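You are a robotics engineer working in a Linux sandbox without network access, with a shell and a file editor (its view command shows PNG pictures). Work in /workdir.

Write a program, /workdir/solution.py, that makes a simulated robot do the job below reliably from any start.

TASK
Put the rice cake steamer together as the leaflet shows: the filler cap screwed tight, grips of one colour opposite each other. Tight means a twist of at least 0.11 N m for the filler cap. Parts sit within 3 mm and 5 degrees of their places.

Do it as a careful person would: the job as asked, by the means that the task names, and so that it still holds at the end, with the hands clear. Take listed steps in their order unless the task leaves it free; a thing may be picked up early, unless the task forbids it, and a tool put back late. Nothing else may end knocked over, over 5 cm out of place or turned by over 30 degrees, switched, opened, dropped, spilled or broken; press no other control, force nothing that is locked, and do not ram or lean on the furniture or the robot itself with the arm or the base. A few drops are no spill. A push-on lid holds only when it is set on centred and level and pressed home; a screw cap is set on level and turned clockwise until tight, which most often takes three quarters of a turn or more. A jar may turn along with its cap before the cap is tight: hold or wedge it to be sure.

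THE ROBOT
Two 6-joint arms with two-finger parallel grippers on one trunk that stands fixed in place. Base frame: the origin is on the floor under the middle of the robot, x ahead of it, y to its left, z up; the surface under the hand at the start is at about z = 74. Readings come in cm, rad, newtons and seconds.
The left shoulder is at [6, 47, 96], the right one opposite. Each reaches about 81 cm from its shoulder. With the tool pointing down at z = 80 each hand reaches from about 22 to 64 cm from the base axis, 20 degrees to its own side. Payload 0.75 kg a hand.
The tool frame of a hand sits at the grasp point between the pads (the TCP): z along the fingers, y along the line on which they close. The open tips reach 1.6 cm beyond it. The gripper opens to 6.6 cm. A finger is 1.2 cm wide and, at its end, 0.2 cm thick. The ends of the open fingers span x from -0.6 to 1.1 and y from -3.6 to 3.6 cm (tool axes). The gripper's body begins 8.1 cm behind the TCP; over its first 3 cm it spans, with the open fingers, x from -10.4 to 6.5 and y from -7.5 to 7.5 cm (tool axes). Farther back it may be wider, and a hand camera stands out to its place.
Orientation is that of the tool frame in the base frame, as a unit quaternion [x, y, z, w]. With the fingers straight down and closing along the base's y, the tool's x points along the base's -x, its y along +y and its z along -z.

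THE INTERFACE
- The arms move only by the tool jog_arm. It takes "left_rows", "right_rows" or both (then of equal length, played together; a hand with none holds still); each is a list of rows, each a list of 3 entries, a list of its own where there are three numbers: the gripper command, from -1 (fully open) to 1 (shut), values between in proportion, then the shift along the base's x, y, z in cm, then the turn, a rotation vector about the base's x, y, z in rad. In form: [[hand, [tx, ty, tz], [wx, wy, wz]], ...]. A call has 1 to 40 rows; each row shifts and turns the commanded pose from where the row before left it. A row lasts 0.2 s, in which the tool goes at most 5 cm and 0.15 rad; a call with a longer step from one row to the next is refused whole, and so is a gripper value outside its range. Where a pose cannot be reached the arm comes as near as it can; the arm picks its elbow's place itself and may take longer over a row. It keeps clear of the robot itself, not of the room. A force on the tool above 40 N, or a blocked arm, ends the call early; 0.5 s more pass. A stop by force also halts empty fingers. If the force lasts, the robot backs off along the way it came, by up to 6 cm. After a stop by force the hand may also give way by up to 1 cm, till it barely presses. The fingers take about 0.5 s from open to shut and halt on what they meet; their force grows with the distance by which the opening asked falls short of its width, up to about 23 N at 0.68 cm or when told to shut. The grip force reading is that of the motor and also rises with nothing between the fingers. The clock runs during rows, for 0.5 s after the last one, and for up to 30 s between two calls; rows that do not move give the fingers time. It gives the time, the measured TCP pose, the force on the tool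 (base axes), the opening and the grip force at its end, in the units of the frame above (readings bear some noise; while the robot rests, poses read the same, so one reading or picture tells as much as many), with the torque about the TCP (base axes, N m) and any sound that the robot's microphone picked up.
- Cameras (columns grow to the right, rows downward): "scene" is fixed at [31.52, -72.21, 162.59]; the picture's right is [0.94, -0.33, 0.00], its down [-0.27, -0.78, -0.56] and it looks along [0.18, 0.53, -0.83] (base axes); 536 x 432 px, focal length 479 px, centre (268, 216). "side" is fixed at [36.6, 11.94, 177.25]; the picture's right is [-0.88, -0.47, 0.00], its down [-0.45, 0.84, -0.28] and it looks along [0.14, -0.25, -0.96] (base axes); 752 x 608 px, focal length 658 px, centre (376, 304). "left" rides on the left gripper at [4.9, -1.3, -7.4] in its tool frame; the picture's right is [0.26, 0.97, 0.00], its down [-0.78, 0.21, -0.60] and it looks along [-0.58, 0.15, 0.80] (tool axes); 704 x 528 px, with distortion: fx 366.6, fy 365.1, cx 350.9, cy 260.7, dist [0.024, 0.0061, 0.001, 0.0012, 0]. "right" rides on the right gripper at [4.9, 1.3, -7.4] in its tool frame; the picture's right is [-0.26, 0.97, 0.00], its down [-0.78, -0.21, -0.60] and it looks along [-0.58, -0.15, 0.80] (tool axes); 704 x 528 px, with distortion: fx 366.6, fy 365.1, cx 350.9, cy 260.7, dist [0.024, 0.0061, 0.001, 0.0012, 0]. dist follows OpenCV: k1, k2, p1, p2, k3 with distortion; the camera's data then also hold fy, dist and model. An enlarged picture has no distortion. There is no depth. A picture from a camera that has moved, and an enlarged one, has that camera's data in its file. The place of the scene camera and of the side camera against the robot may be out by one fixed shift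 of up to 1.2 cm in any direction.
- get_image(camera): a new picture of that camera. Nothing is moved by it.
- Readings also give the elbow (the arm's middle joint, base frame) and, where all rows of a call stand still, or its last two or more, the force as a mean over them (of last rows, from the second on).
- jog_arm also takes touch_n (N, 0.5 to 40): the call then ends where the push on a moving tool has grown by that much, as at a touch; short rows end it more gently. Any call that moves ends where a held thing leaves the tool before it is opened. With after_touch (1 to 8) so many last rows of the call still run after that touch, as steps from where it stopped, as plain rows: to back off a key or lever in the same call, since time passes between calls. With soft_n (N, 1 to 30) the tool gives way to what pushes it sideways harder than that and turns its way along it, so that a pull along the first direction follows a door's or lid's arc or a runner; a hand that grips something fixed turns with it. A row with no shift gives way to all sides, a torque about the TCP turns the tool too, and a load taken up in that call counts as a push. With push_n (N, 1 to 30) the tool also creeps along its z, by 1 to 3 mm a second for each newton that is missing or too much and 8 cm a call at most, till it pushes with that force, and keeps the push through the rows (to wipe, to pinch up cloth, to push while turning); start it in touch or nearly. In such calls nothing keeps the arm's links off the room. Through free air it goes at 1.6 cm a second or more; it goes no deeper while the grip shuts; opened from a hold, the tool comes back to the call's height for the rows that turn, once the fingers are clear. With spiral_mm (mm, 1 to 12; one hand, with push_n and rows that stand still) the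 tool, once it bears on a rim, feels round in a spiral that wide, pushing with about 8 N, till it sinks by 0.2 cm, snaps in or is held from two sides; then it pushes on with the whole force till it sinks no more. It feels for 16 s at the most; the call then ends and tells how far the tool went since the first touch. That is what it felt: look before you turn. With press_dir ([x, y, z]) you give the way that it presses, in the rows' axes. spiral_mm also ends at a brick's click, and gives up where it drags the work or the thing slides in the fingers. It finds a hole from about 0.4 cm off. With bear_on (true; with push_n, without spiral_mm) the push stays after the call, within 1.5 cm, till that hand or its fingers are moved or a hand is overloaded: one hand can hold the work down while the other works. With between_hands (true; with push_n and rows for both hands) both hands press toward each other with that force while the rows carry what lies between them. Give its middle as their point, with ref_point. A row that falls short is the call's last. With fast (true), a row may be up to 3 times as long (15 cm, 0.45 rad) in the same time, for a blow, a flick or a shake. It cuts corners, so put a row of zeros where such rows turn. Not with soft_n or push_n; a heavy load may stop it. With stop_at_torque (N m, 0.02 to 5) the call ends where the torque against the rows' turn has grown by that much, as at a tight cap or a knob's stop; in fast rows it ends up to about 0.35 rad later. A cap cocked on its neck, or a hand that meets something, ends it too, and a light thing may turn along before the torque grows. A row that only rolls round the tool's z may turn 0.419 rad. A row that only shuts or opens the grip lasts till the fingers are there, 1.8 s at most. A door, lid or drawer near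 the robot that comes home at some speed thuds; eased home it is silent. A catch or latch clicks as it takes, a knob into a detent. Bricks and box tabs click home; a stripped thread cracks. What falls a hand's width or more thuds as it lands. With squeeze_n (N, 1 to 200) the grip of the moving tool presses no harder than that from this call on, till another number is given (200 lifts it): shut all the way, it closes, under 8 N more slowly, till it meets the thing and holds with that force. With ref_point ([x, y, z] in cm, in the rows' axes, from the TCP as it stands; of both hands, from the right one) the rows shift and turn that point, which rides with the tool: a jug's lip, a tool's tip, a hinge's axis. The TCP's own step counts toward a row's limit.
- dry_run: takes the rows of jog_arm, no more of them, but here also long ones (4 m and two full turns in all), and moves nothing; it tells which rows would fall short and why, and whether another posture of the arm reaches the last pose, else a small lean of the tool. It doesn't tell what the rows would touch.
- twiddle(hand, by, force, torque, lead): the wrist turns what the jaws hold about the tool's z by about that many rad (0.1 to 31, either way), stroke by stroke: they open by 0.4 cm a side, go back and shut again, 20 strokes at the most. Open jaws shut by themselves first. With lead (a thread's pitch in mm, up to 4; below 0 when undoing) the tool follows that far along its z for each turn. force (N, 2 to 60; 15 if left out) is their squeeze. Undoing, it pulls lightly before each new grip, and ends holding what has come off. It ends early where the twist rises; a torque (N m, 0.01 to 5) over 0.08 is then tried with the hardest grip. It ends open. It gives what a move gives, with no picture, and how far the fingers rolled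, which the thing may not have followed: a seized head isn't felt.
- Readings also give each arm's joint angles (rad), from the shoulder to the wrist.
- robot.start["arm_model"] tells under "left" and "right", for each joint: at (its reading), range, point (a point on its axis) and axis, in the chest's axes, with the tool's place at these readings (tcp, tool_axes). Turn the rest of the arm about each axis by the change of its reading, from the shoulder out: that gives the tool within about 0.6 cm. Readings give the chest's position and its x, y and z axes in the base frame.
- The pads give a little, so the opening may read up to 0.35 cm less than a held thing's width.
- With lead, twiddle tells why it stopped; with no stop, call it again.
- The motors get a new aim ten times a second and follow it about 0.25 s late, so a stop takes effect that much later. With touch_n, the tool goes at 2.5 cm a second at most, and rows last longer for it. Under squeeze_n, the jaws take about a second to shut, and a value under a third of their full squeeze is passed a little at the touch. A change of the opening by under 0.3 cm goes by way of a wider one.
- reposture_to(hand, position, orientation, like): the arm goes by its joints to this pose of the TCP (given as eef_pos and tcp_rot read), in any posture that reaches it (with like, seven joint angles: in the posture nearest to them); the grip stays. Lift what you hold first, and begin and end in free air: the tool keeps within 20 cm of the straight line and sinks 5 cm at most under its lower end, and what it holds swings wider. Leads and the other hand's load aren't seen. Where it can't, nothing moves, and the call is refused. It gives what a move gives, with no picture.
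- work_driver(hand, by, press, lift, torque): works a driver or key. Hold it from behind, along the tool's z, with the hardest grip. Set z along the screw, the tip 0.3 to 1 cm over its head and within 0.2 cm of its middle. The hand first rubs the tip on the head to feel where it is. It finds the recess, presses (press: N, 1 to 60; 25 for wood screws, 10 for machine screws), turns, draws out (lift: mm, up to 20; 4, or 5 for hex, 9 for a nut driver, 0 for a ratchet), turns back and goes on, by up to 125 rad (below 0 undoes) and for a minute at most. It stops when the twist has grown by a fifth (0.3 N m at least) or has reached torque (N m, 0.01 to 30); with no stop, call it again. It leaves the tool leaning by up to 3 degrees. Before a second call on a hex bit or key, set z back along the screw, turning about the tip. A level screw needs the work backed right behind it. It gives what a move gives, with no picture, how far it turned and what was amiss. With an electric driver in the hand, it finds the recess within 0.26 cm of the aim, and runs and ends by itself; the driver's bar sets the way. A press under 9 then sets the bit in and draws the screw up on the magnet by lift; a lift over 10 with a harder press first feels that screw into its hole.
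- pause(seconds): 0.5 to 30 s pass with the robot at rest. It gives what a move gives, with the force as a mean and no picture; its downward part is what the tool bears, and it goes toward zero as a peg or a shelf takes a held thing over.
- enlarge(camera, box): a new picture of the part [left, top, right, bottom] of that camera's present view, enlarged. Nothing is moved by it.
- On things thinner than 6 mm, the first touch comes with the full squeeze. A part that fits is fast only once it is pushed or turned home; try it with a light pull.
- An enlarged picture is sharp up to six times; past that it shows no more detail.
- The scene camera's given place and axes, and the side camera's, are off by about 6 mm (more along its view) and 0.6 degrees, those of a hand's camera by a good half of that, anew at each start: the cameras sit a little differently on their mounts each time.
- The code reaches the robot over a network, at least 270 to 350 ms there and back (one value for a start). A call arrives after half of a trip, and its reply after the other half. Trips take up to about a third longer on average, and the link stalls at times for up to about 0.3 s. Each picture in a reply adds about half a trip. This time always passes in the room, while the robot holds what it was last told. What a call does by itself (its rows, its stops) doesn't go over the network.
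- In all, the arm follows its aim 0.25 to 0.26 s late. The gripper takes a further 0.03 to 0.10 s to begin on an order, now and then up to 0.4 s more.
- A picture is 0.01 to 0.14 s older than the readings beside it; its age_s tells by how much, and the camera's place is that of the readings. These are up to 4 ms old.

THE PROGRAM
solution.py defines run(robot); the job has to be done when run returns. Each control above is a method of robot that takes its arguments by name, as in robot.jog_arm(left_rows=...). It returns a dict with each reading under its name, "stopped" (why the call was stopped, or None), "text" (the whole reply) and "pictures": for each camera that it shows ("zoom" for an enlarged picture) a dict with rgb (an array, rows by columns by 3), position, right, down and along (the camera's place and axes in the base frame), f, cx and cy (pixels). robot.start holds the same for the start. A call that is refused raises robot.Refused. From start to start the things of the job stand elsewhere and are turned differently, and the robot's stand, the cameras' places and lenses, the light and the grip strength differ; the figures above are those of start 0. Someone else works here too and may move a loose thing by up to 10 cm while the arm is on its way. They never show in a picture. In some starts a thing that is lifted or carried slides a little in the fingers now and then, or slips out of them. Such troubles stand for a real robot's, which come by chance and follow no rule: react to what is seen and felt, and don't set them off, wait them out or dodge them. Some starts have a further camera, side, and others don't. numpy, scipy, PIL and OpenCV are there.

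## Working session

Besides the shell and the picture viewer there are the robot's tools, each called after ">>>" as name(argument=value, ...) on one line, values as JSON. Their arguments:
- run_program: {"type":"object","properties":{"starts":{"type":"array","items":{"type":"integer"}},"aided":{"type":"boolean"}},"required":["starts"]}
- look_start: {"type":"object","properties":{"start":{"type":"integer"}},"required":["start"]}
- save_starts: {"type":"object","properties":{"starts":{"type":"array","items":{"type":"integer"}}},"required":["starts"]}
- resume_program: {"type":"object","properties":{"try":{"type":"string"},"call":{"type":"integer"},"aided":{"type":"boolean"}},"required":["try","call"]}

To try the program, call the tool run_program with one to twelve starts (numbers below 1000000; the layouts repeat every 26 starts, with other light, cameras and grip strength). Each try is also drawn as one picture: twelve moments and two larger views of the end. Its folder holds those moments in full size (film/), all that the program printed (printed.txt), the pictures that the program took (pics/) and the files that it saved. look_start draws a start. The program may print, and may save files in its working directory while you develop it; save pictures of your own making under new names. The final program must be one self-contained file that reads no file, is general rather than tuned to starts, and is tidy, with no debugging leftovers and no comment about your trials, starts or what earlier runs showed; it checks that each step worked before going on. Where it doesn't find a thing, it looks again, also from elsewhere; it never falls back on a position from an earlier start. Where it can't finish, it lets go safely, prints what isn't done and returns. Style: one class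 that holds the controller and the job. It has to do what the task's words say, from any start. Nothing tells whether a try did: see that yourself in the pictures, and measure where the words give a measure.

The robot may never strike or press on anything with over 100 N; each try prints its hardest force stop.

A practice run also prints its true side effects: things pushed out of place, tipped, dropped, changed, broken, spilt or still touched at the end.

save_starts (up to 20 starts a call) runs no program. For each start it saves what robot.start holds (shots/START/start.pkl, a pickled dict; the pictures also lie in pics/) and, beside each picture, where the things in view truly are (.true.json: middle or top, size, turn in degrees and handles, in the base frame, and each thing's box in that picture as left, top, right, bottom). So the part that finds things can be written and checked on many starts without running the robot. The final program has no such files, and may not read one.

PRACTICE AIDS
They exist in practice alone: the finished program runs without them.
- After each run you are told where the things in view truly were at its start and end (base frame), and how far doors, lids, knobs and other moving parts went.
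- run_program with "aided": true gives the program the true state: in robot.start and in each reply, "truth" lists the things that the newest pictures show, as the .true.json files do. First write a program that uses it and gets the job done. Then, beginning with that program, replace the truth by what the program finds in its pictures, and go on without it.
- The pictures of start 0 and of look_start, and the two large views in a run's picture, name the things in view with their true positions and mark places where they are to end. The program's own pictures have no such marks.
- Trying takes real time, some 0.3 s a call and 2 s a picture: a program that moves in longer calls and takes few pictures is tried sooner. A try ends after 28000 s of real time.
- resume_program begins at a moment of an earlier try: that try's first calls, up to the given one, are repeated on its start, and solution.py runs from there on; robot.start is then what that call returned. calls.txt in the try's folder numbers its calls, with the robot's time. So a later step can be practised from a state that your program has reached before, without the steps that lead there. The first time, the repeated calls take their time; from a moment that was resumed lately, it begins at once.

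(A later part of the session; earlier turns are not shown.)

```bash
cd /workdir && sed -n 700,712p src/c_ctrl.py; cat runs/013_start10/log.txt | cut -c1-230 | head -330
```

```text
        if not arm.hold.sure or (arm.view.R @ arm.hold.axes)[2, 2] < np.cos(0.05):
            return False
        depth = min(seat.entry, 1.1)
        if not (self.steer(arm, arm.hold.foot, mouth + 0.25 * UP, 0.3, 0.06)
                and self.steer(arm, arm.hold.foot, mouth - depth * UP, 0.45)):
            return False
        view = self.check_hold(arm)
        return (arm.hold.sure and (view.p + view.R @ arm.hold.foot)[2] < mouth[2] - depth + 0.35
                and (view.R @ arm.hold.axes)[2, 2] > np.cos(0.1 if small else 0.035))

    def screw(self, arm):
        """Turns the held cap clockwise till it is tight. Pressing on it keeps the lid from turning along."""
        turned = 0.0
167 SURVEY [ 30.48 -78.96  74.5   50.31] real 338
167    left (11.32 1.55 4.58 -25.81 15.10 31.38) (0.27 -0.14 0.15) (-0.26 0.08 0.47) (0.84 0.99 1.21)
167    right (24.74 3.28 -5.32 -76.50 -21.52 17.97) (-0.57 0.12 0.13) (0.24 0.13 0.33) (0.84 0.99 1.21)
167    cap  (33.73 -1.94 74.00) err (-0.17 -0.14 0.05)
167    grip green (46.70 25.59 74.00) err (-0.20 -0.11 0.05)
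167    grip green (38.71 6.16 74.00) err (-0.19 -0.14 0.05)
167    grip purple (48.46 31.96 74.00) err (-0.24 -0.14 0.05)
167    grip purple (36.18 17.99 74.00) err (-0.22 -0.21 0.05)
167    tube  (40.05 -41.07 75.20) err (-0.15 -0.17 0.00)
167    tube  (41.96 -35.38 75.20) err (0.06 -0.18 0.00)
167    tube  (38.35 -46.83 75.20) err (-0.05 -0.23 0.00)
167    tube  (36.60 -52.56 75.20) err (-0.10 -0.16 0.00)
167    pot  (56.69 -14.57 74.00) err (-0.01 -0.17 0.05)
167    lid  (56.22 8.15 74.00) err (-0.18 -0.05 0.00)
167    guard  (58.72 -40.23 74.00) err (-0.08 -0.13 0.00)
167    seal  (42.00 -25.28 74.00) err (-0.10 -0.18 0.00)
167    seal  (41.90 -18.26 74.00) err (-0.10 -0.16 0.00)
167    seal  (42.34 -7.40 74.00) err (-0.06 -0.20 0.00)
167    seal  (34.69 -20.75 74.00) err (-0.11 -0.15 0.00)
167 ROUTES ([], [array([ 56.28, -31.16,  74.  ])]) real 420
205   #35 see confirm pot (56.61 -14.55 74.00) chg (-0.07 0.02 0.00) err (-0.09 -0.15 0.05) lean 0.0/0.0 sh 0.82 n 137 sc 0.71 seen 0.62
205 INSTALL right guard (58.72 -40.23 74.00) > (56.69 -14.57 78.60) tilt 20 swing 0 0 effort 6.7
209   #36 see confirm guard (58.72 -40.22 74.00) chg (0.00 0.01 0.00) err (-0.08 -0.12 0.00) lean 0.0/0.0 sh 0.98 n 489 sc 0.90 seen 0.74
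212   #37 see confirm guard (58.72 -40.26 74.00) chg (-0.00 -0.03 0.00) err (-0.08 -0.16 0.00) lean 0.0/0.0 sh 0.88 n 386 sc 0.93 seen 0.63
220   steer False from (0.18 -0.13 0.69) to (0.10 0.03 0.14) 4s F [2.2, 0.2, 2.4] 
220 SETBACK RuntimeError('the fingers missed the guard')
224 SEARCH guard (58.72 -40.26 74.00)
234   found (58.82 -40.16 74.00) (array([ 58.8, -40.1,  74. ]), 0)
238   #41 see confirm pot (56.61 -14.54 74.00) chg (-0.00 0.01 0.00) err (-0.09 -0.14 0.05) lean 0.0/0.0 sh 0.82 n 137 sc 0.69 seen 0.60
238 INSTALL right guard (58.82 -40.16 74.00) > (56.61 -14.55 78.60) tilt 20 swing 0 0 effort 6.7
242   #42 see confirm guard (58.70 -40.24 74.00) chg (-0.11 -0.08 0.00) err (-0.10 -0.14 0.00) lean 0.0/0.0 sh 0.98 n 486 sc 0.90 seen 0.76
246   #43 see confirm guard (58.72 -40.25 74.00) chg (0.01 -0.01 0.00) err (-0.08 -0.15 0.00) lean 0.0/0.0 sh 0.89 n 387 sc 0.93 seen 0.63
251   steer True from (-0.16 0.01 0.69) to (-0.38 0.03 -0.08) 1s F [-6.8, -0.4, 2.0] 
254   #44 held pick guard (58.84 -40.13 76.60) chg (0.08 0.03 0.00) err (-0.07 -0.13 0.00) lean 0.3/0.0 sh 0.81 n 236 
254   open 1.68
260   #45 held enter guard (56.80 -14.62 85.15) chg (-0.00 0.00 0.00) err (-0.10 -0.21 0.05) lean 0.1/0.0 sh 0.82 n 241 
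263   #46 held enter guard (56.57 -14.37 84.02) chg (-0.00 -0.00 0.00) err (-0.04 -0.18 0.02) lean 0.5/1.0 sh 0.83 n 242 
269   steer True from (-0.04 0.17 1.27) to (0.02 -0.03 0.05) 6s F [-0.1, 0.2, 1.3] true (56.70 -14.40 82.80) tilt 0.0
275   steer True from (0.02 -0.03 1.40) to (-0.05 0.04 -0.01) 6s F [1.8, 1.7, 2.8] true (56.70 -14.40 81.40) tilt 1.0
275   #47 held enter guard (56.58 -14.51 81.37) chg (0.00 0.00 -0.00) err (-0.12 -0.12 -0.03) lean 0.5/1.0 sh 0.84 n 245 
275   ENTER guard True
279   steer True from (-0.01 -0.13 0.50) to (-0.05 -0.09 0.04) 2s F [3.9, 0.9, 4.5] true (56.60 -14.40 78.60) tilt 0.0
289   #49 see inspect pot (56.70 -14.55 74.00) chg (0.08 -0.01 0.00) err (-0.00 -0.15 0.05) lean 0.0/0.0 sh 0.72 n 142 sc 0.66 seen 0.73
289   #49 seated inspect guard (56.58 -14.53 78.59) chg (-0.11 0.02 -0.01) err (-0.01 -0.13 -0.01) lean 0.2/0.0 sh 0.90 n 578 sc 0.60 seen 0.82
289 DRAG right (56.70 -14.55 74.00) > (56.28 -31.16 74.00) cost 2.0
294   #50 see drag pot (56.62 -14.61 74.00) chg (-0.07 -0.06 0.00) err (-0.08 -0.21 0.05) lean 0.0/0.0 sh 0.87 n 201 sc 0.74 seen 0.84
312   #51 see drag pot (55.58 -30.49 74.00) chg (-0.70 0.66 0.00) err (-0.12 -0.09 0.05) lean 0.0/0.0 sh 0.89 n 207 sc 0.80 seen 0.84
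312 HOP left lid (56.22 8.15 74.00) > (53.48 0.04 74.00) tilt 28 swing 0 0 effort 6.1
319   #52 see confirm lid (56.24 8.10 74.00) chg (0.01 -0.05 0.00) err (-0.16 -0.10 0.00) lean 0.0/0.0 sh 0.71 n 124 sc 0.74 seen 0.68
322   #53 see confirm lid (56.28 8.09 74.00) chg (0.04 -0.01 0.00) err (-0.12 -0.11 0.00) lean 0.0/0.0 sh 0.49 n 75 sc 0.73 seen 0.68
322 SETBACK RuntimeError('the lid is not where it was')
327 SEARCH lid (56.24 8.10 74.00)
337   found (56.34 8.20 74.00) (array([56.4,  8.2, 74. ]), 0)
337 HOP left lid (56.34 8.20 74.00) > (53.48 0.04 74.00) tilt 28 swing 0 0 effort 6.1
341   #57 see confirm lid (56.23 8.10 74.00) chg (-0.11 -0.10 0.00) err (-0.17 -0.10 0.00) lean 0.0/0.0 sh 0.75 n 133 sc 0.77 seen 0.72
344   #58 see confirm lid (56.29 8.05 74.00) chg (0.06 -0.06 0.00) err (-0.11 -0.15 0.00) lean 0.0/0.0 sh 0.46 n 70 sc 0.73 seen 0.68
344 SETBACK RuntimeError('the lid is not where it was')
348 SEARCH lid (56.23 8.10 74.00)
358   found (56.33 8.20 74.00) (array([56.4,  8.2, 74. ]), 0)
358 HOP left lid (56.33 8.20 74.00) > (53.48 0.04 74.00) tilt 28 swing 0 0 effort 6.1
362   #62 see confirm lid (56.20 8.11 74.00) chg (-0.13 -0.09 0.00) err (-0.20 -0.09 0.00) lean 0.0/0.0 sh 0.76 n 132 sc 0.76 seen 0.68
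365   #63 see confirm lid (56.33 8.08 74.00) chg (0.13 -0.03 0.00) err (-0.07 -0.12 0.00) lean 0.0/0.0 sh 0.42 n 65 sc 0.73 seen 0.68
365 SETBACK RuntimeError('the lid is not where it was')
369 SEARCH lid (56.20 8.11 74.00)
379   found (56.30 8.21 74.00) (array([56.4,  8.2, 74. ]), 0)
379 HOP left lid (56.30 8.21 74.00) > (53.48 0.04 74.00) tilt 28 swing 0 0 effort 6.1
383   #67 see confirm lid (56.21 8.10 74.00) chg (-0.09 -0.11 0.00) err (-0.19 -0.10 0.00) lean 0.0/0.0 sh 0.74 n 128 sc 0.77 seen 0.68
386   #68 see confirm lid (56.29 8.05 74.00) chg (0.09 -0.05 0.00) err (-0.11 -0.15 0.00) lean 0.0/0.0 sh 0.47 n 71 sc 0.72 seen 0.68
386 SETBACK RuntimeError('the lid is not where it was')
390 SEARCH lid (56.21 8.10 74.00)
400   found (56.31 8.20 74.00) (array([56.4,  8.2, 74. ]), 0)
400 HOP left lid (56.31 8.20 74.00) > (53.48 0.04 74.00) tilt 28 swing 0 0 effort 6.1
404   #72 see confirm lid (56.23 8.12 74.00) chg (-0.08 -0.08 0.00) err (-0.17 -0.08 0.00) lean 0.0/0.0 sh 0.74 n 130 sc 0.74 seen 0.72
407   #73 see confirm lid (56.32 8.05 74.00) chg (0.09 -0.07 0.00) err (-0.08 -0.15 0.00) lean 0.0/0.0 sh 0.43 n 64 sc 0.73 seen 0.68
407 SETBACK RuntimeError('the lid is not where it was')
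412 SEARCH lid (56.23 8.12 74.00)
422   found (56.33 8.22 74.00) (array([56.4,  8.2, 74. ]), 0)
422 HOP left lid (56.33 8.22 74.00) > (53.48 0.04 74.00) tilt 28 swing 0 0 effort 6.1
426   #77 see confirm lid (56.26 8.09 74.00) chg (-0.07 -0.13 0.00) err (-0.14 -0.11 0.00) lean 0.0/0.0 sh 0.65 n 110 sc 0.77 seen 0.68
429   #78 see confirm lid (56.30 8.05 74.00) chg (0.04 -0.04 0.00) err (-0.10 -0.15 0.00) lean 0.0/0.0 sh 0.46 n 69 sc 0.73 seen 0.68
429 SETBACK RuntimeError('the lid is not where it was')
434 SEARCH lid (56.26 8.09 74.00)
444   found (56.36 8.19 74.00) (array([56.4,  8.2, 74. ]), 0)
444 HOP left lid (56.36 8.19 74.00) > (53.48 0.04 74.00) tilt 28 swing 0 0 effort 6.1
448   #82 see confirm lid (56.21 8.11 74.00) chg (-0.15 -0.08 0.00) err (-0.19 -0.09 0.00) lean 0.0/0.0 sh 0.76 n 134 sc 0.74 seen 0.72
451   #83 see confirm lid (56.30 8.03 74.00) chg (0.10 -0.08 0.00) err (-0.10 -0.17 0.00) lean 0.0/0.0 sh 0.41 n 63 sc 0.72 seen 0.68
451 SETBACK RuntimeError('the lid is not where it was')
455 SEARCH lid (56.21 8.11 74.00)
465   found (56.31 8.21 74.00) (array([56.4,  8.2, 74. ]), 0)
465 HOP left lid (56.31 8.21 74.00) > (53.48 0.04 74.00) tilt 28 swing 0 0 effort 6.1
469   #87 see confirm lid (56.24 8.10 74.00) chg (-0.06 -0.11 0.00) err (-0.16 -0.10 0.00) lean 0.0/0.0 sh 0.73 n 132 sc 0.74 seen 0.74
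472   #88 see confirm lid (56.21 8.08 74.00) chg (-0.04 -0.02 0.00) err (-0.19 -0.12 0.00) lean 0.0/0.0 sh 0.42 n 63 sc 0.73 seen 0.68
472 SETBACK RuntimeError('the lid is not where it was')
477 SEARCH lid (56.24 8.10 74.00)
487   found (56.34 8.20 74.00) (array([56.4,  8.2, 74. ]), 0)
487 HOP left lid (56.34 8.20 74.00) > (53.48 0.04 74.00) tilt 28 swing 0 0 effort 6.1
491   #92 see confirm lid (56.23 8.11 74.00) chg (-0.11 -0.09 0.00) err (-0.17 -0.09 0.00) lean 0.0/0.0 sh 0.69 n 122 sc 0.77 seen 0.72
494   #93 see confirm lid (56.33 8.03 74.00) chg (0.09 -0.07 0.00) err (-0.07 -0.17 0.00) lean 0.0/0.0 sh 0.41 n 63 sc 0.73 seen 0.67
494 SETBACK RuntimeError('the lid is not where it was')
498 SEARCH lid (56.23 8.11 74.00)
508   found (56.33 8.21 74.00) (array([56.4,  8.2, 74. ]), 0)
508 HOP left lid (56.33 8.21 74.00) > (53.48 0.04 74.00) tilt 28 swing 0 0 effort 6.1
512   #97 see confirm lid (56.21 8.10 74.00) chg (-0.12 -0.11 0.00) err (-0.19 -0.10 0.00) lean 0.0/0.0 sh 0.72 n 125 sc 0.76 seen 0.68
515   #98 see confirm lid (56.30 8.03 74.00) chg (0.09 -0.06 0.00) err (-0.10 -0.17 0.00) lean 0.0/0.0 sh 0.45 n 66 sc 0.73 seen 0.68
515 SETBACK RuntimeError('the lid is not where it was')
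519 SEARCH lid (56.21 8.10 74.00)
530   found (56.31 8.20 74.00) (array([56.4,  8.2, 74. ]), 0)
530 HOP left lid (56.31 8.20 74.00) > (53.48 0.04 74.00) tilt 28 swing 0 0 effort 6.1
534   #102 see confirm lid (56.23 8.09 74.00) chg (-0.08 -0.11 0.00) err (-0.17 -0.11 0.00) lean 0.0/0.0 sh 0.74 n 131 sc 0.76 seen 0.72
537   #103 see confirm lid (56.33 8.06 74.00) chg (0.10 -0.03 0.00) err (-0.07 -0.14 0.00) lean 0.0/0.0 sh 0.43 n 66 sc 0.74 seen 0.68
537 SETBACK RuntimeError('the lid is not where it was')
541 SEARCH lid (56.23 8.09 74.00)
552   found (56.33 8.19 74.00) (array([56.4,  8.2, 74. ]), 0)
552 HOP left lid (56.33 8.19 74.00) > (53.48 0.04 74.00) tilt 28 swing 0 0 effort 6.1
556   #107 see confirm lid (56.22 8.13 74.00) chg (-0.11 -0.06 0.00) err (-0.18 -0.07 0.00) lean 0.0/0.0 sh 0.77 n 133 sc 0.74 seen 0.68
559   #108 see confirm lid (56.29 8.04 74.00) chg (0.07 -0.08 0.00) err (-0.11 -0.16 0.00) lean 0.0/0.0 sh 0.44 n 65 sc 0.73 seen 0.68
559 SETBACK RuntimeError('the lid is not where it was')
563 SEARCH lid (56.22 8.13 74.00)
574   found (56.32 7.88 74.00) (array([56.4,  8.2, 74. ]), 0)
574 HOP left lid (56.32 7.88 74.00) > (53.48 0.04 74.00) tilt 28 swing 0 0 effort 6.1
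578   #112 see confirm lid (56.24 8.10 74.00) chg (-0.08 0.22 0.00) err (-0.16 -0.10 0.00) lean 0.0/0.0 sh 0.72 n 126 sc 0.75 seen 0.70
580   #113 see confirm lid (56.28 8.04 74.00) chg (0.04 -0.06 0.00) err (-0.12 -0.16 0.00) lean 0.0/0.0 sh 0.48 n 74 sc 0.73 seen 0.68
580 SETBACK RuntimeError('the lid is not where it was')
585 SEARCH lid (56.24 8.10 74.00)
595   found (56.34 8.20 74.00) (array([56.4,  8.2, 74. ]), 0)
595 HOP left lid (56.34 8.20 74.00) > (53.48 0.04 74.00) tilt 28 swing 0 0 effort 6.1
599   #117 see confirm lid (56.21 8.09 74.00) chg (-0.12 -0.10 0.00) err (-0.19 -0.11 0.00) lean 0.0/0.0 sh 0.75 n 132 sc 0.77 seen 0.72
602   #118 see confirm lid (56.31 8.06 74.00) chg (0.09 -0.04 0.00) err (-0.09 -0.14 0.00) lean 0.0/0.0 sh 0.51 n 78 sc 0.72 seen 0.68
607   steer True from (0.25 -0.12 0.72) to (-0.18 0.19 -0.40) 3s F [4.7, -3.6, 0.3] 
609 SETBACK RuntimeError('the fingers missed the lid')
613 SEARCH lid (56.31 8.06 74.00)
623   found (57.46 7.11 74.00) (array([57.6,  7.3, 74. ]), 0)
623 HOP left lid (57.46 7.11 74.00) > (53.48 0.04 74.00) tilt 28 swing 0 0 effort 6.1
627   #122 see confirm lid (57.47 7.22 74.00) chg (0.01 0.11 0.00) err (-0.13 -0.08 0.00) lean 0.0/0.0 sh 0.73 n 129 sc 0.71 seen 0.70
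630   #123 see confirm lid (57.45 7.25 74.00) chg (-0.02 0.03 0.00) err (-0.15 -0.05 0.00) lean 0.0/0.0 sh 0.65 n 89 sc 0.74 seen 0.67
634   steer True from (-0.08 0.13 0.46) to (-0.15 0.21 -0.31) 1s F [-10.0, 7.0, 2.8] 
638   #124 held pick lid (57.69 6.99 76.11) chg (0.45 -0.32 0.03) err (-0.17 -0.04 0.11) lean 1.0/1.0 sh 0.50 n 35 
638   open 2.21
640   #125 held put_down lid (53.49 -0.13 76.80) chg (0.00 0.01 -0.00) err (-0.11 -0.01 0.10) lean 0.5/0.0 sh 0.49 n 34 
649 SETBACK RuntimeError('the lid has left the fingers')
654 SEARCH lid (53.57 0.08 74.00)
664   found (54.37 -0.87 74.00) (array([54.4, -0.5, 74. ]), 0)
672   #129 see confirm pot (55.63 -30.46 74.00) chg (0.05 0.03 0.00) err (-0.07 -0.06 0.05) lean 0.0/0.0 sh 0.86 n 140 sc 0.73 seen 0.59
672 INSTALL right lid (54.37 -0.87 74.00) > (55.58 -30.49 81.50) tilt 28 swing 0 0 effort 6.4
676   #130 see confirm lid (54.25 -0.67 74.00) chg (-0.11 0.20 0.00) err (-0.15 -0.17 0.00) lean 0.0/0.0 sh 0.68 n 121 sc 0.63 seen 0.72
679   #131 see confirm lid (54.26 -0.67 74.00) chg (0.01 0.00 0.00) err (-0.14 -0.17 0.00) lean 0.0/0.0 sh 0.50 n 78 sc 0.70 seen 0.68
679 SETBACK RuntimeError('the lid is not where it was')
684 SEARCH lid (54.25 -0.67 74.00)
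694   found (54.35 -0.57 74.00) (array([54.4, -0.5, 74. ]), 0)
697   #135 see confirm pot (55.59 -30.49 74.00) chg (-0.04 -0.03 0.00) err (-0.11 -0.09 0.05) lean 0.0/0.0 sh 0.85 n 138 sc 0.73 seen 0.59
697 INSTALL right lid (54.35 -0.57 74.00) > (55.63 -30.46 81.50) tilt 28 swing 0 0 effort 6.2
702   #136 see confirm lid (54.26 -0.66 74.00) chg (-0.09 -0.09 0.00) err (-0.14 -0.16 0.00) lean 0.0/0.0 sh 0.68 n 121 sc 0.64 seen 0.74
705   #137 see confirm lid (54.25 -0.69 74.00) chg (-0.01 -0.03 0.00) err (-0.15 -0.19 0.00) lean 0.0/0.0 sh 0.45 n 68 sc 0.69 seen 0.70
705 SETBACK RuntimeError('the lid is not where it was')
709 SEARCH lid (54.26 -0.66 74.00)
719   found (54.36 -0.56 74.00) (array([54.4, -0.5, 74. ]), 0)
723   #141 see confirm pot (55.58 -30.46 74.00) chg (-0.01 0.03 0.00) err (-0.12 -0.06 0.05) lean 0.0/0.0 sh 0.87 n 145 sc 0.72 seen 0.59
723 INSTALL right lid (54.36 -0.56 74.00) > (55.59 -30.49 81.50) tilt 28 swing 0 0 effort 6.2
727   #142 see confirm lid (54.26 -0.68 74.00) chg (-0.10 -0.12 0.00) err (-0.14 -0.18 0.00) lean 0.0/0.0 sh 0.64 n 112 sc 0.65 seen 0.70
730   #143 see confirm lid (54.27 -0.76 74.00) chg (0.01 -0.08 0.00) err (-0.13 -0.26 0.00) lean 0.0/0.0 sh 0.33 n 49 sc 0.71 seen 0.68
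730 SETBACK RuntimeError('the lid is not where it was')
734 SEARCH lid (54.26 -0.68 74.00)
745   found (54.36 -0.58 74.00) (array([54.4, -0.5, 74. ]), 0)
749   #147 see confirm pot (55.60 -30.47 74.00) chg (0.02 -0.01 0.00) err (-0.10 -0.07 0.05) lean 0.0/0.0 sh 0.87 n 143 sc 0.71 seen 0.59
749 INSTALL right lid (54.36 -0.58 74.00) > (55.58 -30.46 81.50) tilt 28 swing 0 0 effort 6.2
< truncated lines 179-210 >
...(55.70 -30.30 82.20) tilt 1.0
866   steer True from (0.01 0.03 0.75) to (0.06 0.05 -0.02) 4s F [7.8, 2.8, 9.4] true (55.70 -30.30 81.50) tilt 0.0
866   #169 held enter lid (55.68 -30.47 81.49) chg (0.00 0.01 0.00) err (-0.02 -0.18 -0.01) lean 0.2/0.0 sh 0.74 n 56 
866   ENTER lid True
877   #171 see inspect pot (55.69 -30.44 74.00) chg (0.07 0.06 0.00) err (-0.01 -0.14 0.05) lean 0.0/0.0 sh 0.77 n 48 sc 0.88 seen 0.24
877   #171 seated inspect lid (55.54 -30.43 81.84) chg (-0.07 0.07 0.34) err (-0.12 -0.33 0.34) lean 2.2/0.0 sh 0.30 n 68 sc 0.60 seen 0.85
882   #172 see inspect pot (56.25 -30.34 74.00) chg (0.63 0.16 0.00) err (0.55 -0.04 0.05) lean 0.0/0.0 sh 0.49 n 33 sc 0.81 seen 0.32
882   #172 seated inspect lid (55.67 -30.38 81.49) chg (0.05 0.12 -0.01) err (-0.03 -0.19 -0.01) lean 0.2/0.0 sh 0.80 n 183 sc 0.72 seen 0.88
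882   #172 see inspect lid (55.66 -30.39 81.50) chg (0.04 0.11 0.00) err (-0.04 -0.19 0.00) lean 0.0/0.0 sh 0.78 n 178 sc 0.72 seen 0.88
882 INSTALL right cap (33.73 -1.94 74.00) > (55.66 -30.39 84.10) tilt 0 swing 0 0 effort 4.1
886   #173 see confirm cap (33.86 -1.99 74.00) chg (0.12 -0.05 0.00) err (-0.04 -0.19 0.05) lean 0.0/0.0 sh 0.68 n 40 sc 1.00 seen 1.00
890   #174 see confirm cap (33.82 -2.05 74.00) chg (-0.04 -0.05 0.00) err (-0.08 -0.25 0.05) lean 0.0/0.0 sh 0.47 n 28 sc 1.00 seen 1.00
890 SETBACK RuntimeError('the cap is not where it was')
894 SEARCH cap (33.86 -1.99 74.00)
904   found (33.98 -1.89 74.00) (array([33.9 , -1.8 , 73.95]), 0)
904 INSTALL right cap (33.98 -1.89 74.00) > (55.66 -30.39 84.10) tilt 0 swing 0 0 effort 4.1
908   #178 see confirm cap (33.81 -1.98 74.00) chg (-0.17 -0.09 0.00) err (-0.09 -0.18 0.05) lean 0.0/0.0 sh 0.71 n 42 sc 1.00 seen 1.00
911   #179 see confirm cap (33.83 -2.00 74.00) chg (0.02 -0.02 0.00) err (-0.07 -0.20 0.05) lean 0.0/0.0 sh 0.58 n 34 sc 1.00 seen 1.00
916   steer True from (-0.03 -0.06 0.43) to (-0.07 -0.09 -0.02) 3s F [-2.9, -3.7, 2.8] 
919   #180 held pick cap (34.24 -1.62 76.85) chg (0.06 0.09 -0.29) err (0.03 -0.12 -0.30) lean 0.4/1.0 sh 0.51 n 30 
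919   open 3.31
928   #181 held sight_guide cap (54.54 -27.22 86.84) chg (0.00 0.00 0.02) err (-0.17 -0.01 -0.31) lean 0.9/0.0 sh 0.51 n 30 
928   #181 see sight_guide neck (55.65 -30.27 82.83) chg (-0.01 0.12 0.00) err (-0.05 -0.07 0.00) lean 0.0/0.0 sh 1.00 n 29 sc 1.00 seen 1.00
933   #182 held enter cap (55.71 -30.26 86.13) chg (0.04 -0.04 0.10) err (0.02 -0.08 -0.13) lean 6.5/1.0 sh 0.58 n 34 
933   ENTER cap False
937   #183 held sight_guide cap (54.32 -27.17 86.62) chg (-0.07 0.03 -0.08) err (-0.07 -0.07 -0.23) lean 0.5/5.0 sh 0.51 n 30 
937   #183 see sight_guide neck (55.67 -30.29 82.83) chg (0.01 0.10 0.00) err (-0.03 -0.09 0.00) lean 0.0/0.0 sh 1.00 n 29 sc 0.99 seen 1.00
942   #184 held enter cap (55.47 -30.37 85.05) chg (0.01 -0.01 0.01) err (-0.01 -0.06 -0.20) lean 1.3/4.0 sh 0.47 n 28 
948   steer True from (-0.21 -0.08 0.23) to (0.06 -0.01 -0.21) 6s F [2.8, 0.6, 1.1] true (55.90 -30.10 84.85) tilt 4.0
952   steer False from (0.06 -0.01 0.51) to (0.03 0.05 0.15) 4s F [1.4, -0.1, 7.8] true (55.90 -30.10 84.55) tilt 3.0
952   ENTER cap False
956   #185 held sight_guide cap (54.26 -27.12 86.68) chg (-0.04 0.01 -0.01) err (-0.11 -0.02 -0.27) lean 1.3/3.0 sh 0.54 n 32 
956   #185 see sight_guide neck (55.68 -30.31 82.83) chg (0.02 0.08 0.00) err (-0.12 -0.11 0.00) lean 0.0/0.0 sh 1.00 n 29 sc 1.00 seen 1.00
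961   #186 held enter cap (55.72 -30.17 85.96) chg (0.01 -0.00 0.01) err (-0.08 -0.08 -0.29) lean 0.7/4.0 sh 0.53 n 31 
969   steer True from (0.03 0.14 1.14) to (0.17 0.10 -0.29) 8s F [-3.3, -1.4, -1.1] true (56.00 -30.00 84.75) tilt 4.0
972   steer True from (0.17 0.10 0.43) to (-0.07 -0.13 -0.19) 3s F [5.7, 0.7, 6.3] true (55.70 -30.20 84.25) tilt 0.0
972   #187 held enter cap (55.63 -30.25 84.00) chg (-0.10 0.02 0.05) err (-0.04 -0.06 -0.25) lean 2.3/0.0 sh 0.51 n 30 
972   ENTER cap True
981   jog right {'push_n': 10.0, 'stop_at_torque': 0.18} STOP None [] roll -0.71 z 85.63 F [-7.6, -3.6, 11.0] T [-0.07, 0.33, 0.05] open 3.33 (array([ 55.9 , -30.2 ,  84.15]), 0)
981     time_s: 981.3 | left_eef_pos: [33.8, 42.95, 104.07] | left_tcp_rot: [0.061, 0.998, 0.016, 0.016] | left_contact_force: [-0.2, -0.2, 0.0] | left_torque: [0.0, 0.03, -0.01] | left_opening: 6.6 | left_gripper_force: 0.1 | lef
990   jog right {'push_n': 10.0, 'stop_at_torque': 0.18} STOP stopped in row 31 (right hand): the torque grew by the amount asked; the commanded pose is now the measured one [] roll 0.75 z 84.76 F [0.4, 2.1, 5.3] T [-0.78, 0.37, -
990     time_s: 989.8 | left_eef_pos: [33.8, 42.95, 104.07] | left_tcp_rot: [0.061, 0.998, 0.016, 0.016] | left_contact_force: [0.1, 0.2, -0.5] | left_torque: [0.01, -0.04, -0.01] | left_opening: 6.6 | left_gripper_force: 0.1 | le
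998   #189 see inspect lid (55.73 -30.52 81.50) chg (0.07 -0.13 0.00) err (-0.07 -0.22 0.00) lean 0.0/0.0 sh 0.87 n 142 sc 0.93 seen 0.81
998   #189 seated inspect cap (55.72 -30.51 83.85) chg (-0.01 0.01 -0.25) err (-0.08 -0.21 -0.30) lean 0.0/0.0 sh 0.95 n 56 
998 INSTALL right seal (34.69 -20.75 74.00) > (58.54 -25.44 82.83) tilt 10 swing 0 12 effort 7.0
1002   #190 see confirm seal (34.67 -20.78 74.00) chg (-0.03 -0.03 0.00) err (-0.13 -0.18 0.00) lean 0.0/0.0 sh 0.86 n 57 sc 0.82 seen 1.00
1005   #191 see confirm seal (34.71 -20.79 74.00) chg (0.04 -0.01 0.00) err (-0.09 -0.19 0.00) lean 0.0/0.0 sh 0.69 n 45 sc 0.85 seen 1.00
1009   steer True from (-0.04 -0.22 0.74) to (-0.21 -0.21 0.04) 1s F [-1.0, -1.4, 2.8] 
1012   #192 held pick seal (34.88 -20.49 76.54) chg (0.06 0.03 -0.15) err (-0.03 -0.20 -0.16) lean 1.0/0.0 sh 0.85 n 41 
1012   open 3.66
1018   #193 held sight_guide seal (59.80 -24.70 89.64) chg (0.02 0.01 -0.04) err (0.10 -0.10 -0.26) lean 0.1/1.0 sh 1.00 n 48 
1018   #193 see sight_guide nozzle (58.57 -25.41 82.83) chg (0.03 0.03 0.00) err (-0.04 -0.18 0.00) lean 0.0/0.0 sh 0.95 n 21 sc 1.00 seen 1.00
1022   #194 held enter seal (58.65 -25.60 88.57) chg (0.01 0.00 0.00) err (0.05 -0.10 -0.23) lean 0.0/1.0 sh 0.94 n 45 
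1032   steer True from (0.08 -0.19 1.02) to (-0.03 0.00 -0.59) 9s F [-10.7, -2.8, -1.0] true (58.50 -25.30 87.20) tilt 1.0
1036   steer True from (-0.03 0.00 0.76) to (0.08 -0.02 -0.25) 4s F [4.8, 1.2, 2.5] true (58.60 -25.30 86.10) tilt 1.0
1036   #195 held enter seal (58.67 -25.45 85.90) chg (-0.01 -0.00 -0.00) err (0.08 -0.14 -0.20) lean 0.5/1.0 sh 0.81 n 39 
1036   ENTER seal True
1041   steer True from (0.11 0.19 0.59) to (-0.09 0.16 -0.08) 1s F [4.5, 2.4, 5.4] true (58.60 -25.20 82.90) tilt 1.0
1050   #197 see inspect lid (55.80 -30.37 81.50) chg (0.07 0.14 0.00) err (0.00 -0.17 0.00) lean 0.0/0.0 sh 0.89 n 88 sc 0.83 seen 0.52
1050   #197 seated inspect seal (58.61 -25.27 82.81) chg (-0.01 0.03 -0.02) err (0.01 -0.07 -0.09) lean 0.0/0.0 sh 0.88 n 30 
1050 INSTALL right seal (42.00 -25.28 74.00) > (60.88 -33.19 82.83) tilt 10 swing -12 -12 effort 7.2
1056   #198 see confirm seal (41.96 -25.34 74.00) chg (-0.05 -0.07 0.00) err (-0.14 -0.24 0.00) lean 0.0/0.0 sh 0.85 n 55 sc 0.79 seen 1.00
1059   #199 see confirm seal (41.97 -25.35 74.00) chg (0.01 -0.01 0.00) err (-0.13 -0.25 0.00) lean 0.0/0.0 sh 0.62 n 40 sc 0.88 seen 1.00
1064   steer True from (-0.06 -0.03 0.59) to (-0.25 -0.10 -0.07) 3s F [-6.4, -3.1, 4.9] 
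1068   #200 held pick seal (42.33 -25.24 76.54) chg (0.18 0.07 -0.10) err (0.03 -0.24 -0.16) lean 0.7/0.0 sh 0.98 n 46 
1068   open 3.59
1074   #201 held sight_guide seal (62.11 -33.04 89.11) chg (0.03 -0.00 -0.04) err (0.01 -0.24 -0.29) lean 0.4/1.0 sh 0.98 n 47 
1074   #201 see sight_guide nozzle (60.67 -33.26 82.83) chg (-0.21 -0.07 0.00) err (-0.20 -0.25 0.00) lean 0.0/0.0 sh 0.65 n 11 sc 1.00 seen 0.71
1078   #202 held enter seal (60.68 -33.29 88.74) chg (0.01 -0.00 -0.01) err (0.07 -0.18 -0.26) lean 0.4/1.0 sh 1.00 n 48 
1088   steer True from (0.01 -0.03 1.19) to (0.02 0.05 -0.49) 10s F [-11.6, -2.7, -0.7] true (60.60 -33.00 87.30) tilt 1.0
1090   steer False from (0.02 0.05 0.86) to (0.24 0.05 0.47) 3s F [2.8, -0.2, 2.9] true (60.80 -33.00 86.90) tilt 1.0
1090   ENTER seal False
1095   #203 held sight_guide seal (62.01 -30.05 89.52) chg (-0.00 0.00 0.00) err (0.11 -0.15 -0.28) lean 0.3/1.0 sh 1.00 n 48 
1095   #203 see sight_guide nozzle (60.81 -33.17 82.83) chg (-0.06 0.02 0.00) err (-0.06 -0.16 0.00) lean 0.0/0.0 sh 1.00 n 23 sc 1.00 seen 1.00
1099   #204 held enter seal (60.81 -33.16 88.59) chg (0.00 -0.00 -0.00) err (0.11 -0.16 -0.21) lean 0.1/1.0 sh 1.00 n 48 
1105   steer True from (-0.00 0.01 1.04) to (0.00 0.03 -0.10) 6s F [2.8, 1.1, 3.0] true (60.70 -33.00 87.70) tilt 1.0
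1109   steer True from (0.00 0.03 1.25) to (0.07 -0.04 0.02) 4s F [1.6, 0.6, 2.4] true (60.80 -33.00 86.50) tilt 1.0
1109   #205 held enter seal (60.81 -33.19 86.27) chg (-0.06 0.01 0.06) err (0.03 -0.19 -0.13) lean 1.4/1.0 sh 0.68 n 32 
1109   ENTER seal True
1115   steer True from (0.09 -0.04 0.62) to (0.02 -0.01 0.06) 3s F [1.8, -0.2, 2.5] true (60.80 -33.00 83.00) tilt 1.0
1124   #207 see inspect lid (55.67 -30.35 81.50) chg (-0.14 0.02 0.00) err (-0.13 -0.15 0.00) lean 0.0/0.0 sh 0.98 n 118 sc 0.95 seen 0.55
1124   #207 seated inspect seal (60.74 -33.20 82.81) chg (0.00 -0.03 -0.02) err (-0.06 -0.10 -0.09) lean 0.0/0.0 sh 0.88 n 30 
1124 INSTALL right seal (41.90 -18.26 74.00) > (50.60 -27.54 82.83) tilt 0 swing 0 -24 effort 6.8
1130   #208 see confirm seal (41.84 -18.29 74.00) chg (-0.06 -0.03 0.00) err (-0.16 -0.19 0.00) lean 0.0/0.0 sh 0.82 n 55 sc 0.68 seen 1.00
1133   #209 see confirm seal (41.87 -18.30 74.00) chg (0.04 -0.01 0.00) err (-0.13 -0.20 0.00) lean 0.0/0.0 sh 0.80 n 52 sc 0.92 seen 1.00
1138   steer True from (-0.02 -0.08 0.68) to (-0.19 -0.10 -0.13) 3s F [-4.3, -3.4, 3.6] 
1142   #210 held pick seal (42.25 -18.27 76.57) chg (0.04 0.02 -0.11) err (-0.05 -0.18 -0.13) lean 0.9/1.0 sh 1.00 n 52 
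1142   open 3.66
1148   #211 held sight_guide seal (51.90 -24.35 89.46) chg (0.01 -0.00 -0.02) err (-0.10 -0.25 -0.14) lean 0.1/1.0 sh 0.90 n 47 
1148   #211 see sight_guide nozzle (50.60 -27.59 82.83) chg (0.00 -0.05 0.00) err (-0.13 -0.20 0.00) lean 0.0/0.0 sh 1.00 n 23 sc 1.00 seen 1.00
1153   #212 held enter seal (50.47 -27.56 88.44) chg (0.01 -0.00 -0.01) err (-0.03 -0.26 -0.26) lean 0.4/0.0 sh 0.87 n 45 
1161   steer True from (-0.12 0.03 0.89) to (0.09 -0.03 -0.39) 8s F [-4.9, -2.7, 0.1] true (50.70 -27.40 87.40) tilt 1.0
1164   steer False from (0.09 -0.03 0.96) to (0.07 0.12 0.69) 3s F [7.2, 2.4, 11.4] true (50.70 -27.20 87.10) tilt 0.0
1164   ENTER seal False
1168   #213 held sight_guide seal (52.09 -24.59 89.62) chg (0.00 -0.00 0.02) err (-0.00 -0.19 -0.18) lean 0.6/1.0 sh 0.92 n 48 
1168   #213 see sight_guide nozzle (50.61 -27.60 82.83) chg (0.01 -0.06 0.00) err (-0.12 -0.21 0.00) lean 0.0/0.0 sh 1.00 n 23 sc 1.00 seen 1.00
1173   #214 held enter seal (50.61 -27.73 88.60) chg (-0.00 0.00 0.01) err (-0.09 -0.22 -0.20) lean 0.5/1.0 sh 0.90 n 47 
1177   steer True from (0.00 -0.13 1.05) to (0.01 -0.02 0.06) 4s F [0.6, 0.1, 1.9] true (50.70 -27.40 87.80) tilt 1.0
1184   steer True from (0.01 -0.02 1.41) to (0.02 -0.06 -0.00) 7s F [3.7, 1.6, 4.7] true (50.60 -27.40 86.40) tilt 3.0
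1184   #215 held enter seal (50.63 -27.66 86.22) chg (0.02 -0.00 0.03) err (0.01 -0.26 -0.18) lean 2.4/3.0 sh 0.71 n 37 
1184   ENTER seal True
1190   steer True from (0.03 -0.01 0.42) to (0.02 -0.02 0.05) 3s F [-2.6, -1.0, 4.7] true (50.60 -27.50 83.00) tilt 3.0
1198   #217 see inspect lid (55.65 -30.55 81.50) chg (-0.02 -0.20 0.00) err (-0.15 -0.25 0.00) lean 0.0/0.0 sh 0.92 n 141 sc 0.73 seen 0.68
1198   #217 seated inspect seal (50.59 -27.77 82.79) chg (0.04 0.02 -0.04) err (-0.11 -0.27 -0.11) lean 0.0/0.0 sh 0.97 n 33 
1198 INSTALL right seal (42.34 -7.40 74.00) > (52.89 -35.65 82.83) tilt 0 swing 0 24 effort 6.8
1202   #218 see confirm seal (42.30 -7.44 74.00) chg (-0.03 -0.04 0.00) err (-0.10 -0.24 0.00) lean 0.0/0.0 sh 0.84 n 56 sc 0.70 seen 1.00
1205   #219 see confirm seal (42.32 -7.46 74.00) chg (0.02 -0.02 0.00) err (-0.08 -0.26 0.00) lean 0.0/0.0 sh 0.61 n 40 sc 0.84 seen 1.00
1210   steer True from (0.17 0.08 0.82) to (-0.07 0.04 -0.03) 3s F [1.4, 1.2, 2.5] 
1213   #220 held pick seal (42.49 -7.33 76.59) chg (0.05 0.05 -0.17) err (-0.02 -0.14 -0.21) lean 1.0/1.0 sh 1.00 n 51 
1213   open 3.63
1220   #221 held sight_guide seal (51.97 -32.32 89.76) chg (0.01 0.00 -0.01) err (-0.03 -0.12 -0.24) lean 0.2/0.0 sh 0.90 n 46 
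1220   #221 see sight_guide nozzle (52.92 -35.61 82.83) chg (0.03 0.04 0.00) err (-0.07 -0.24 0.00) lean 0.0/0.0 sh 1.00 n 23 sc 1.00 seen 1.00
1224   #222 held enter seal (52.79 -35.66 88.72) chg (0.00 -0.00 0.01) err (-0.01 -0.16 -0.18) lean 0.2/1.0 sh 0.92 n 47 
1228   steer False from (-0.13 -0.04 1.17) to (0.03 0.07 1.18) 3s F [8.4, 1.3, 1.1] true (53.00 -35.40 88.90) tilt 0.0
1228   ENTER seal False
1232   #223 held sight_guide seal (52.40 -32.41 89.75) chg (0.00 -0.00 -0.01) err (0.01 -0.11 -0.26) lean 0.4/1.0 sh 0.90 n 46 
1232   #223 see sight_guide nozzle (52.91 -35.58 82.83) chg (0.02 0.07 0.00) err (-0.08 -0.21 0.00) lean 0.0/0.0 sh 1.00 n 23 sc 1.00 seen 1.00
1236   #224 held enter seal (52.96 -35.61 88.63) chg (0.00 0.00 0.01) err (0.06 -0.21 -0.17) lean 0.3/1.0 sh 0.92 n 47 
1242   steer True from (0.05 -0.03 1.08) to (-0.06 0.02 -0.10) 6s F [2.8, -0.3, 3.1] true (52.90 -35.40 87.60) tilt 1.0
1247   steer True from (-0.06 0.02 1.25) to (-0.00 0.00 0.01) 6s F [3.0, 0.0, 2.7] true (52.90 -35.40 86.40) tilt 1.0
1247   #225 held enter seal (52.95 -35.61 86.18) chg (-0.01 0.00 -0.01) err (0.05 -0.20 -0.22) lean 0.6/1.0 sh 0.65 n 33 
1247   ENTER seal True
1252   steer True from (-0.06 -0.01 0.61) to (-0.02 -0.02 0.04) 2s F [-1.2, 0.3, 3.1] true (52.90 -35.50 83.00) tilt 1.0
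1259   #227 see inspect lid (55.69 -30.52 81.50) chg (0.03 0.03 0.00) err (-0.01 -0.22 0.00) lean 0.0/0.0 sh 0.91 n 106 sc 0.87 seen 0.74
1259   #227 seated inspect seal (52.92 -35.62 82.76) chg (0.03 -0.03 -0.07) err (0.02 -0.12 -0.14) lean 0.0/0.0 sh 1.00 n 34 
1259 INSTALL right tube (41.96 -35.38 75.20) > (58.49 -25.44 84.03) tilt 20 swing 24 0 effort 4.7
1263   #228 see confirm tube (41.80 -35.39 75.20) chg (-0.16 -0.01 0.00) err (-0.10 -0.19 0.00) lean 0.0/0.0 sh 0.71 n 86 sc 0.91 seen 0.83
1266   #229 see confirm tube (41.80 -35.39 75.20) chg (-0.00 -0.00 0.00) err (-0.10 -0.19 0.00) lean 0.0/0.0 sh 0.61 n 81 sc 0.75 seen 0.90
1271   steer True from (-0.09 -0.06 0.69) to (0.05 0.01 -0.07) 3s F [-0.7, -0.9, 2.3] 
1275   #230 held pick tube (42.10 -35.29 80.23) chg (0.02 0.03 -0.13) err (0.00 -0.16 -0.17) lean 0.3/1.0 sh 0.63 n 92 
1275   open 2.69
1281   #231 held sight_guide tube (57.11 -22.65 89.63) chg (-0.02 -0.02 -0.01) err (-0.02 -0.20 -0.17) lean 0.8/1.0 sh 0.67 n 97 
1281   #231 see sight_guide nozzle (58.48 -25.40 82.83) chg (-0.01 0.04 0.00) err (-0.03 -0.17 0.00) lean 0.0/0.0 sh 1.00 n 23 sc 1.00 seen 1.00
1285   #232 held enter tube (58.66 -25.42 88.46) chg (0.00 0.01 0.01) err (-0.05 -0.14 -0.14) lean 0.3/0.0 sh 0.68 n 98 
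```

View /workdir/start0/pics/000_scene.png

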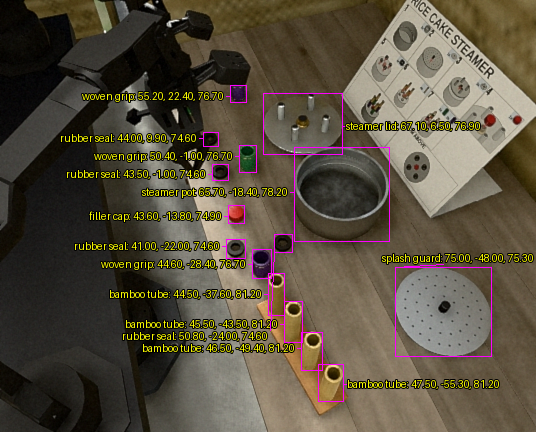

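```bash
cd /workdir && ls runs/013_start10 && python rv.py 013_start10 53 124 174 180 && cat runs/013_start10/printed.txt | tail -5
```

```text
calls.txt
film
film.png
log.txt
meta.pkl
pics
printed.txt
solution.py
53 measure confirm lid [56.28  8.09 74.  ] 0.49
124 measure_held pick lid [57.69  6.99 76.11] 0.5
174 measure confirm cap [33.82 -2.05 74.  ] 0.47
180 measure_held pick cap [34.24 -1.62 76.85] 0.51
Setback: the lid is not where it was
Setback: the cap is not where it was
Setback: the tube does not sit in its place
Cannot go on: the tube is nowhere to be seen
Not done: tube, tube, grip, grip, grip, grip
```

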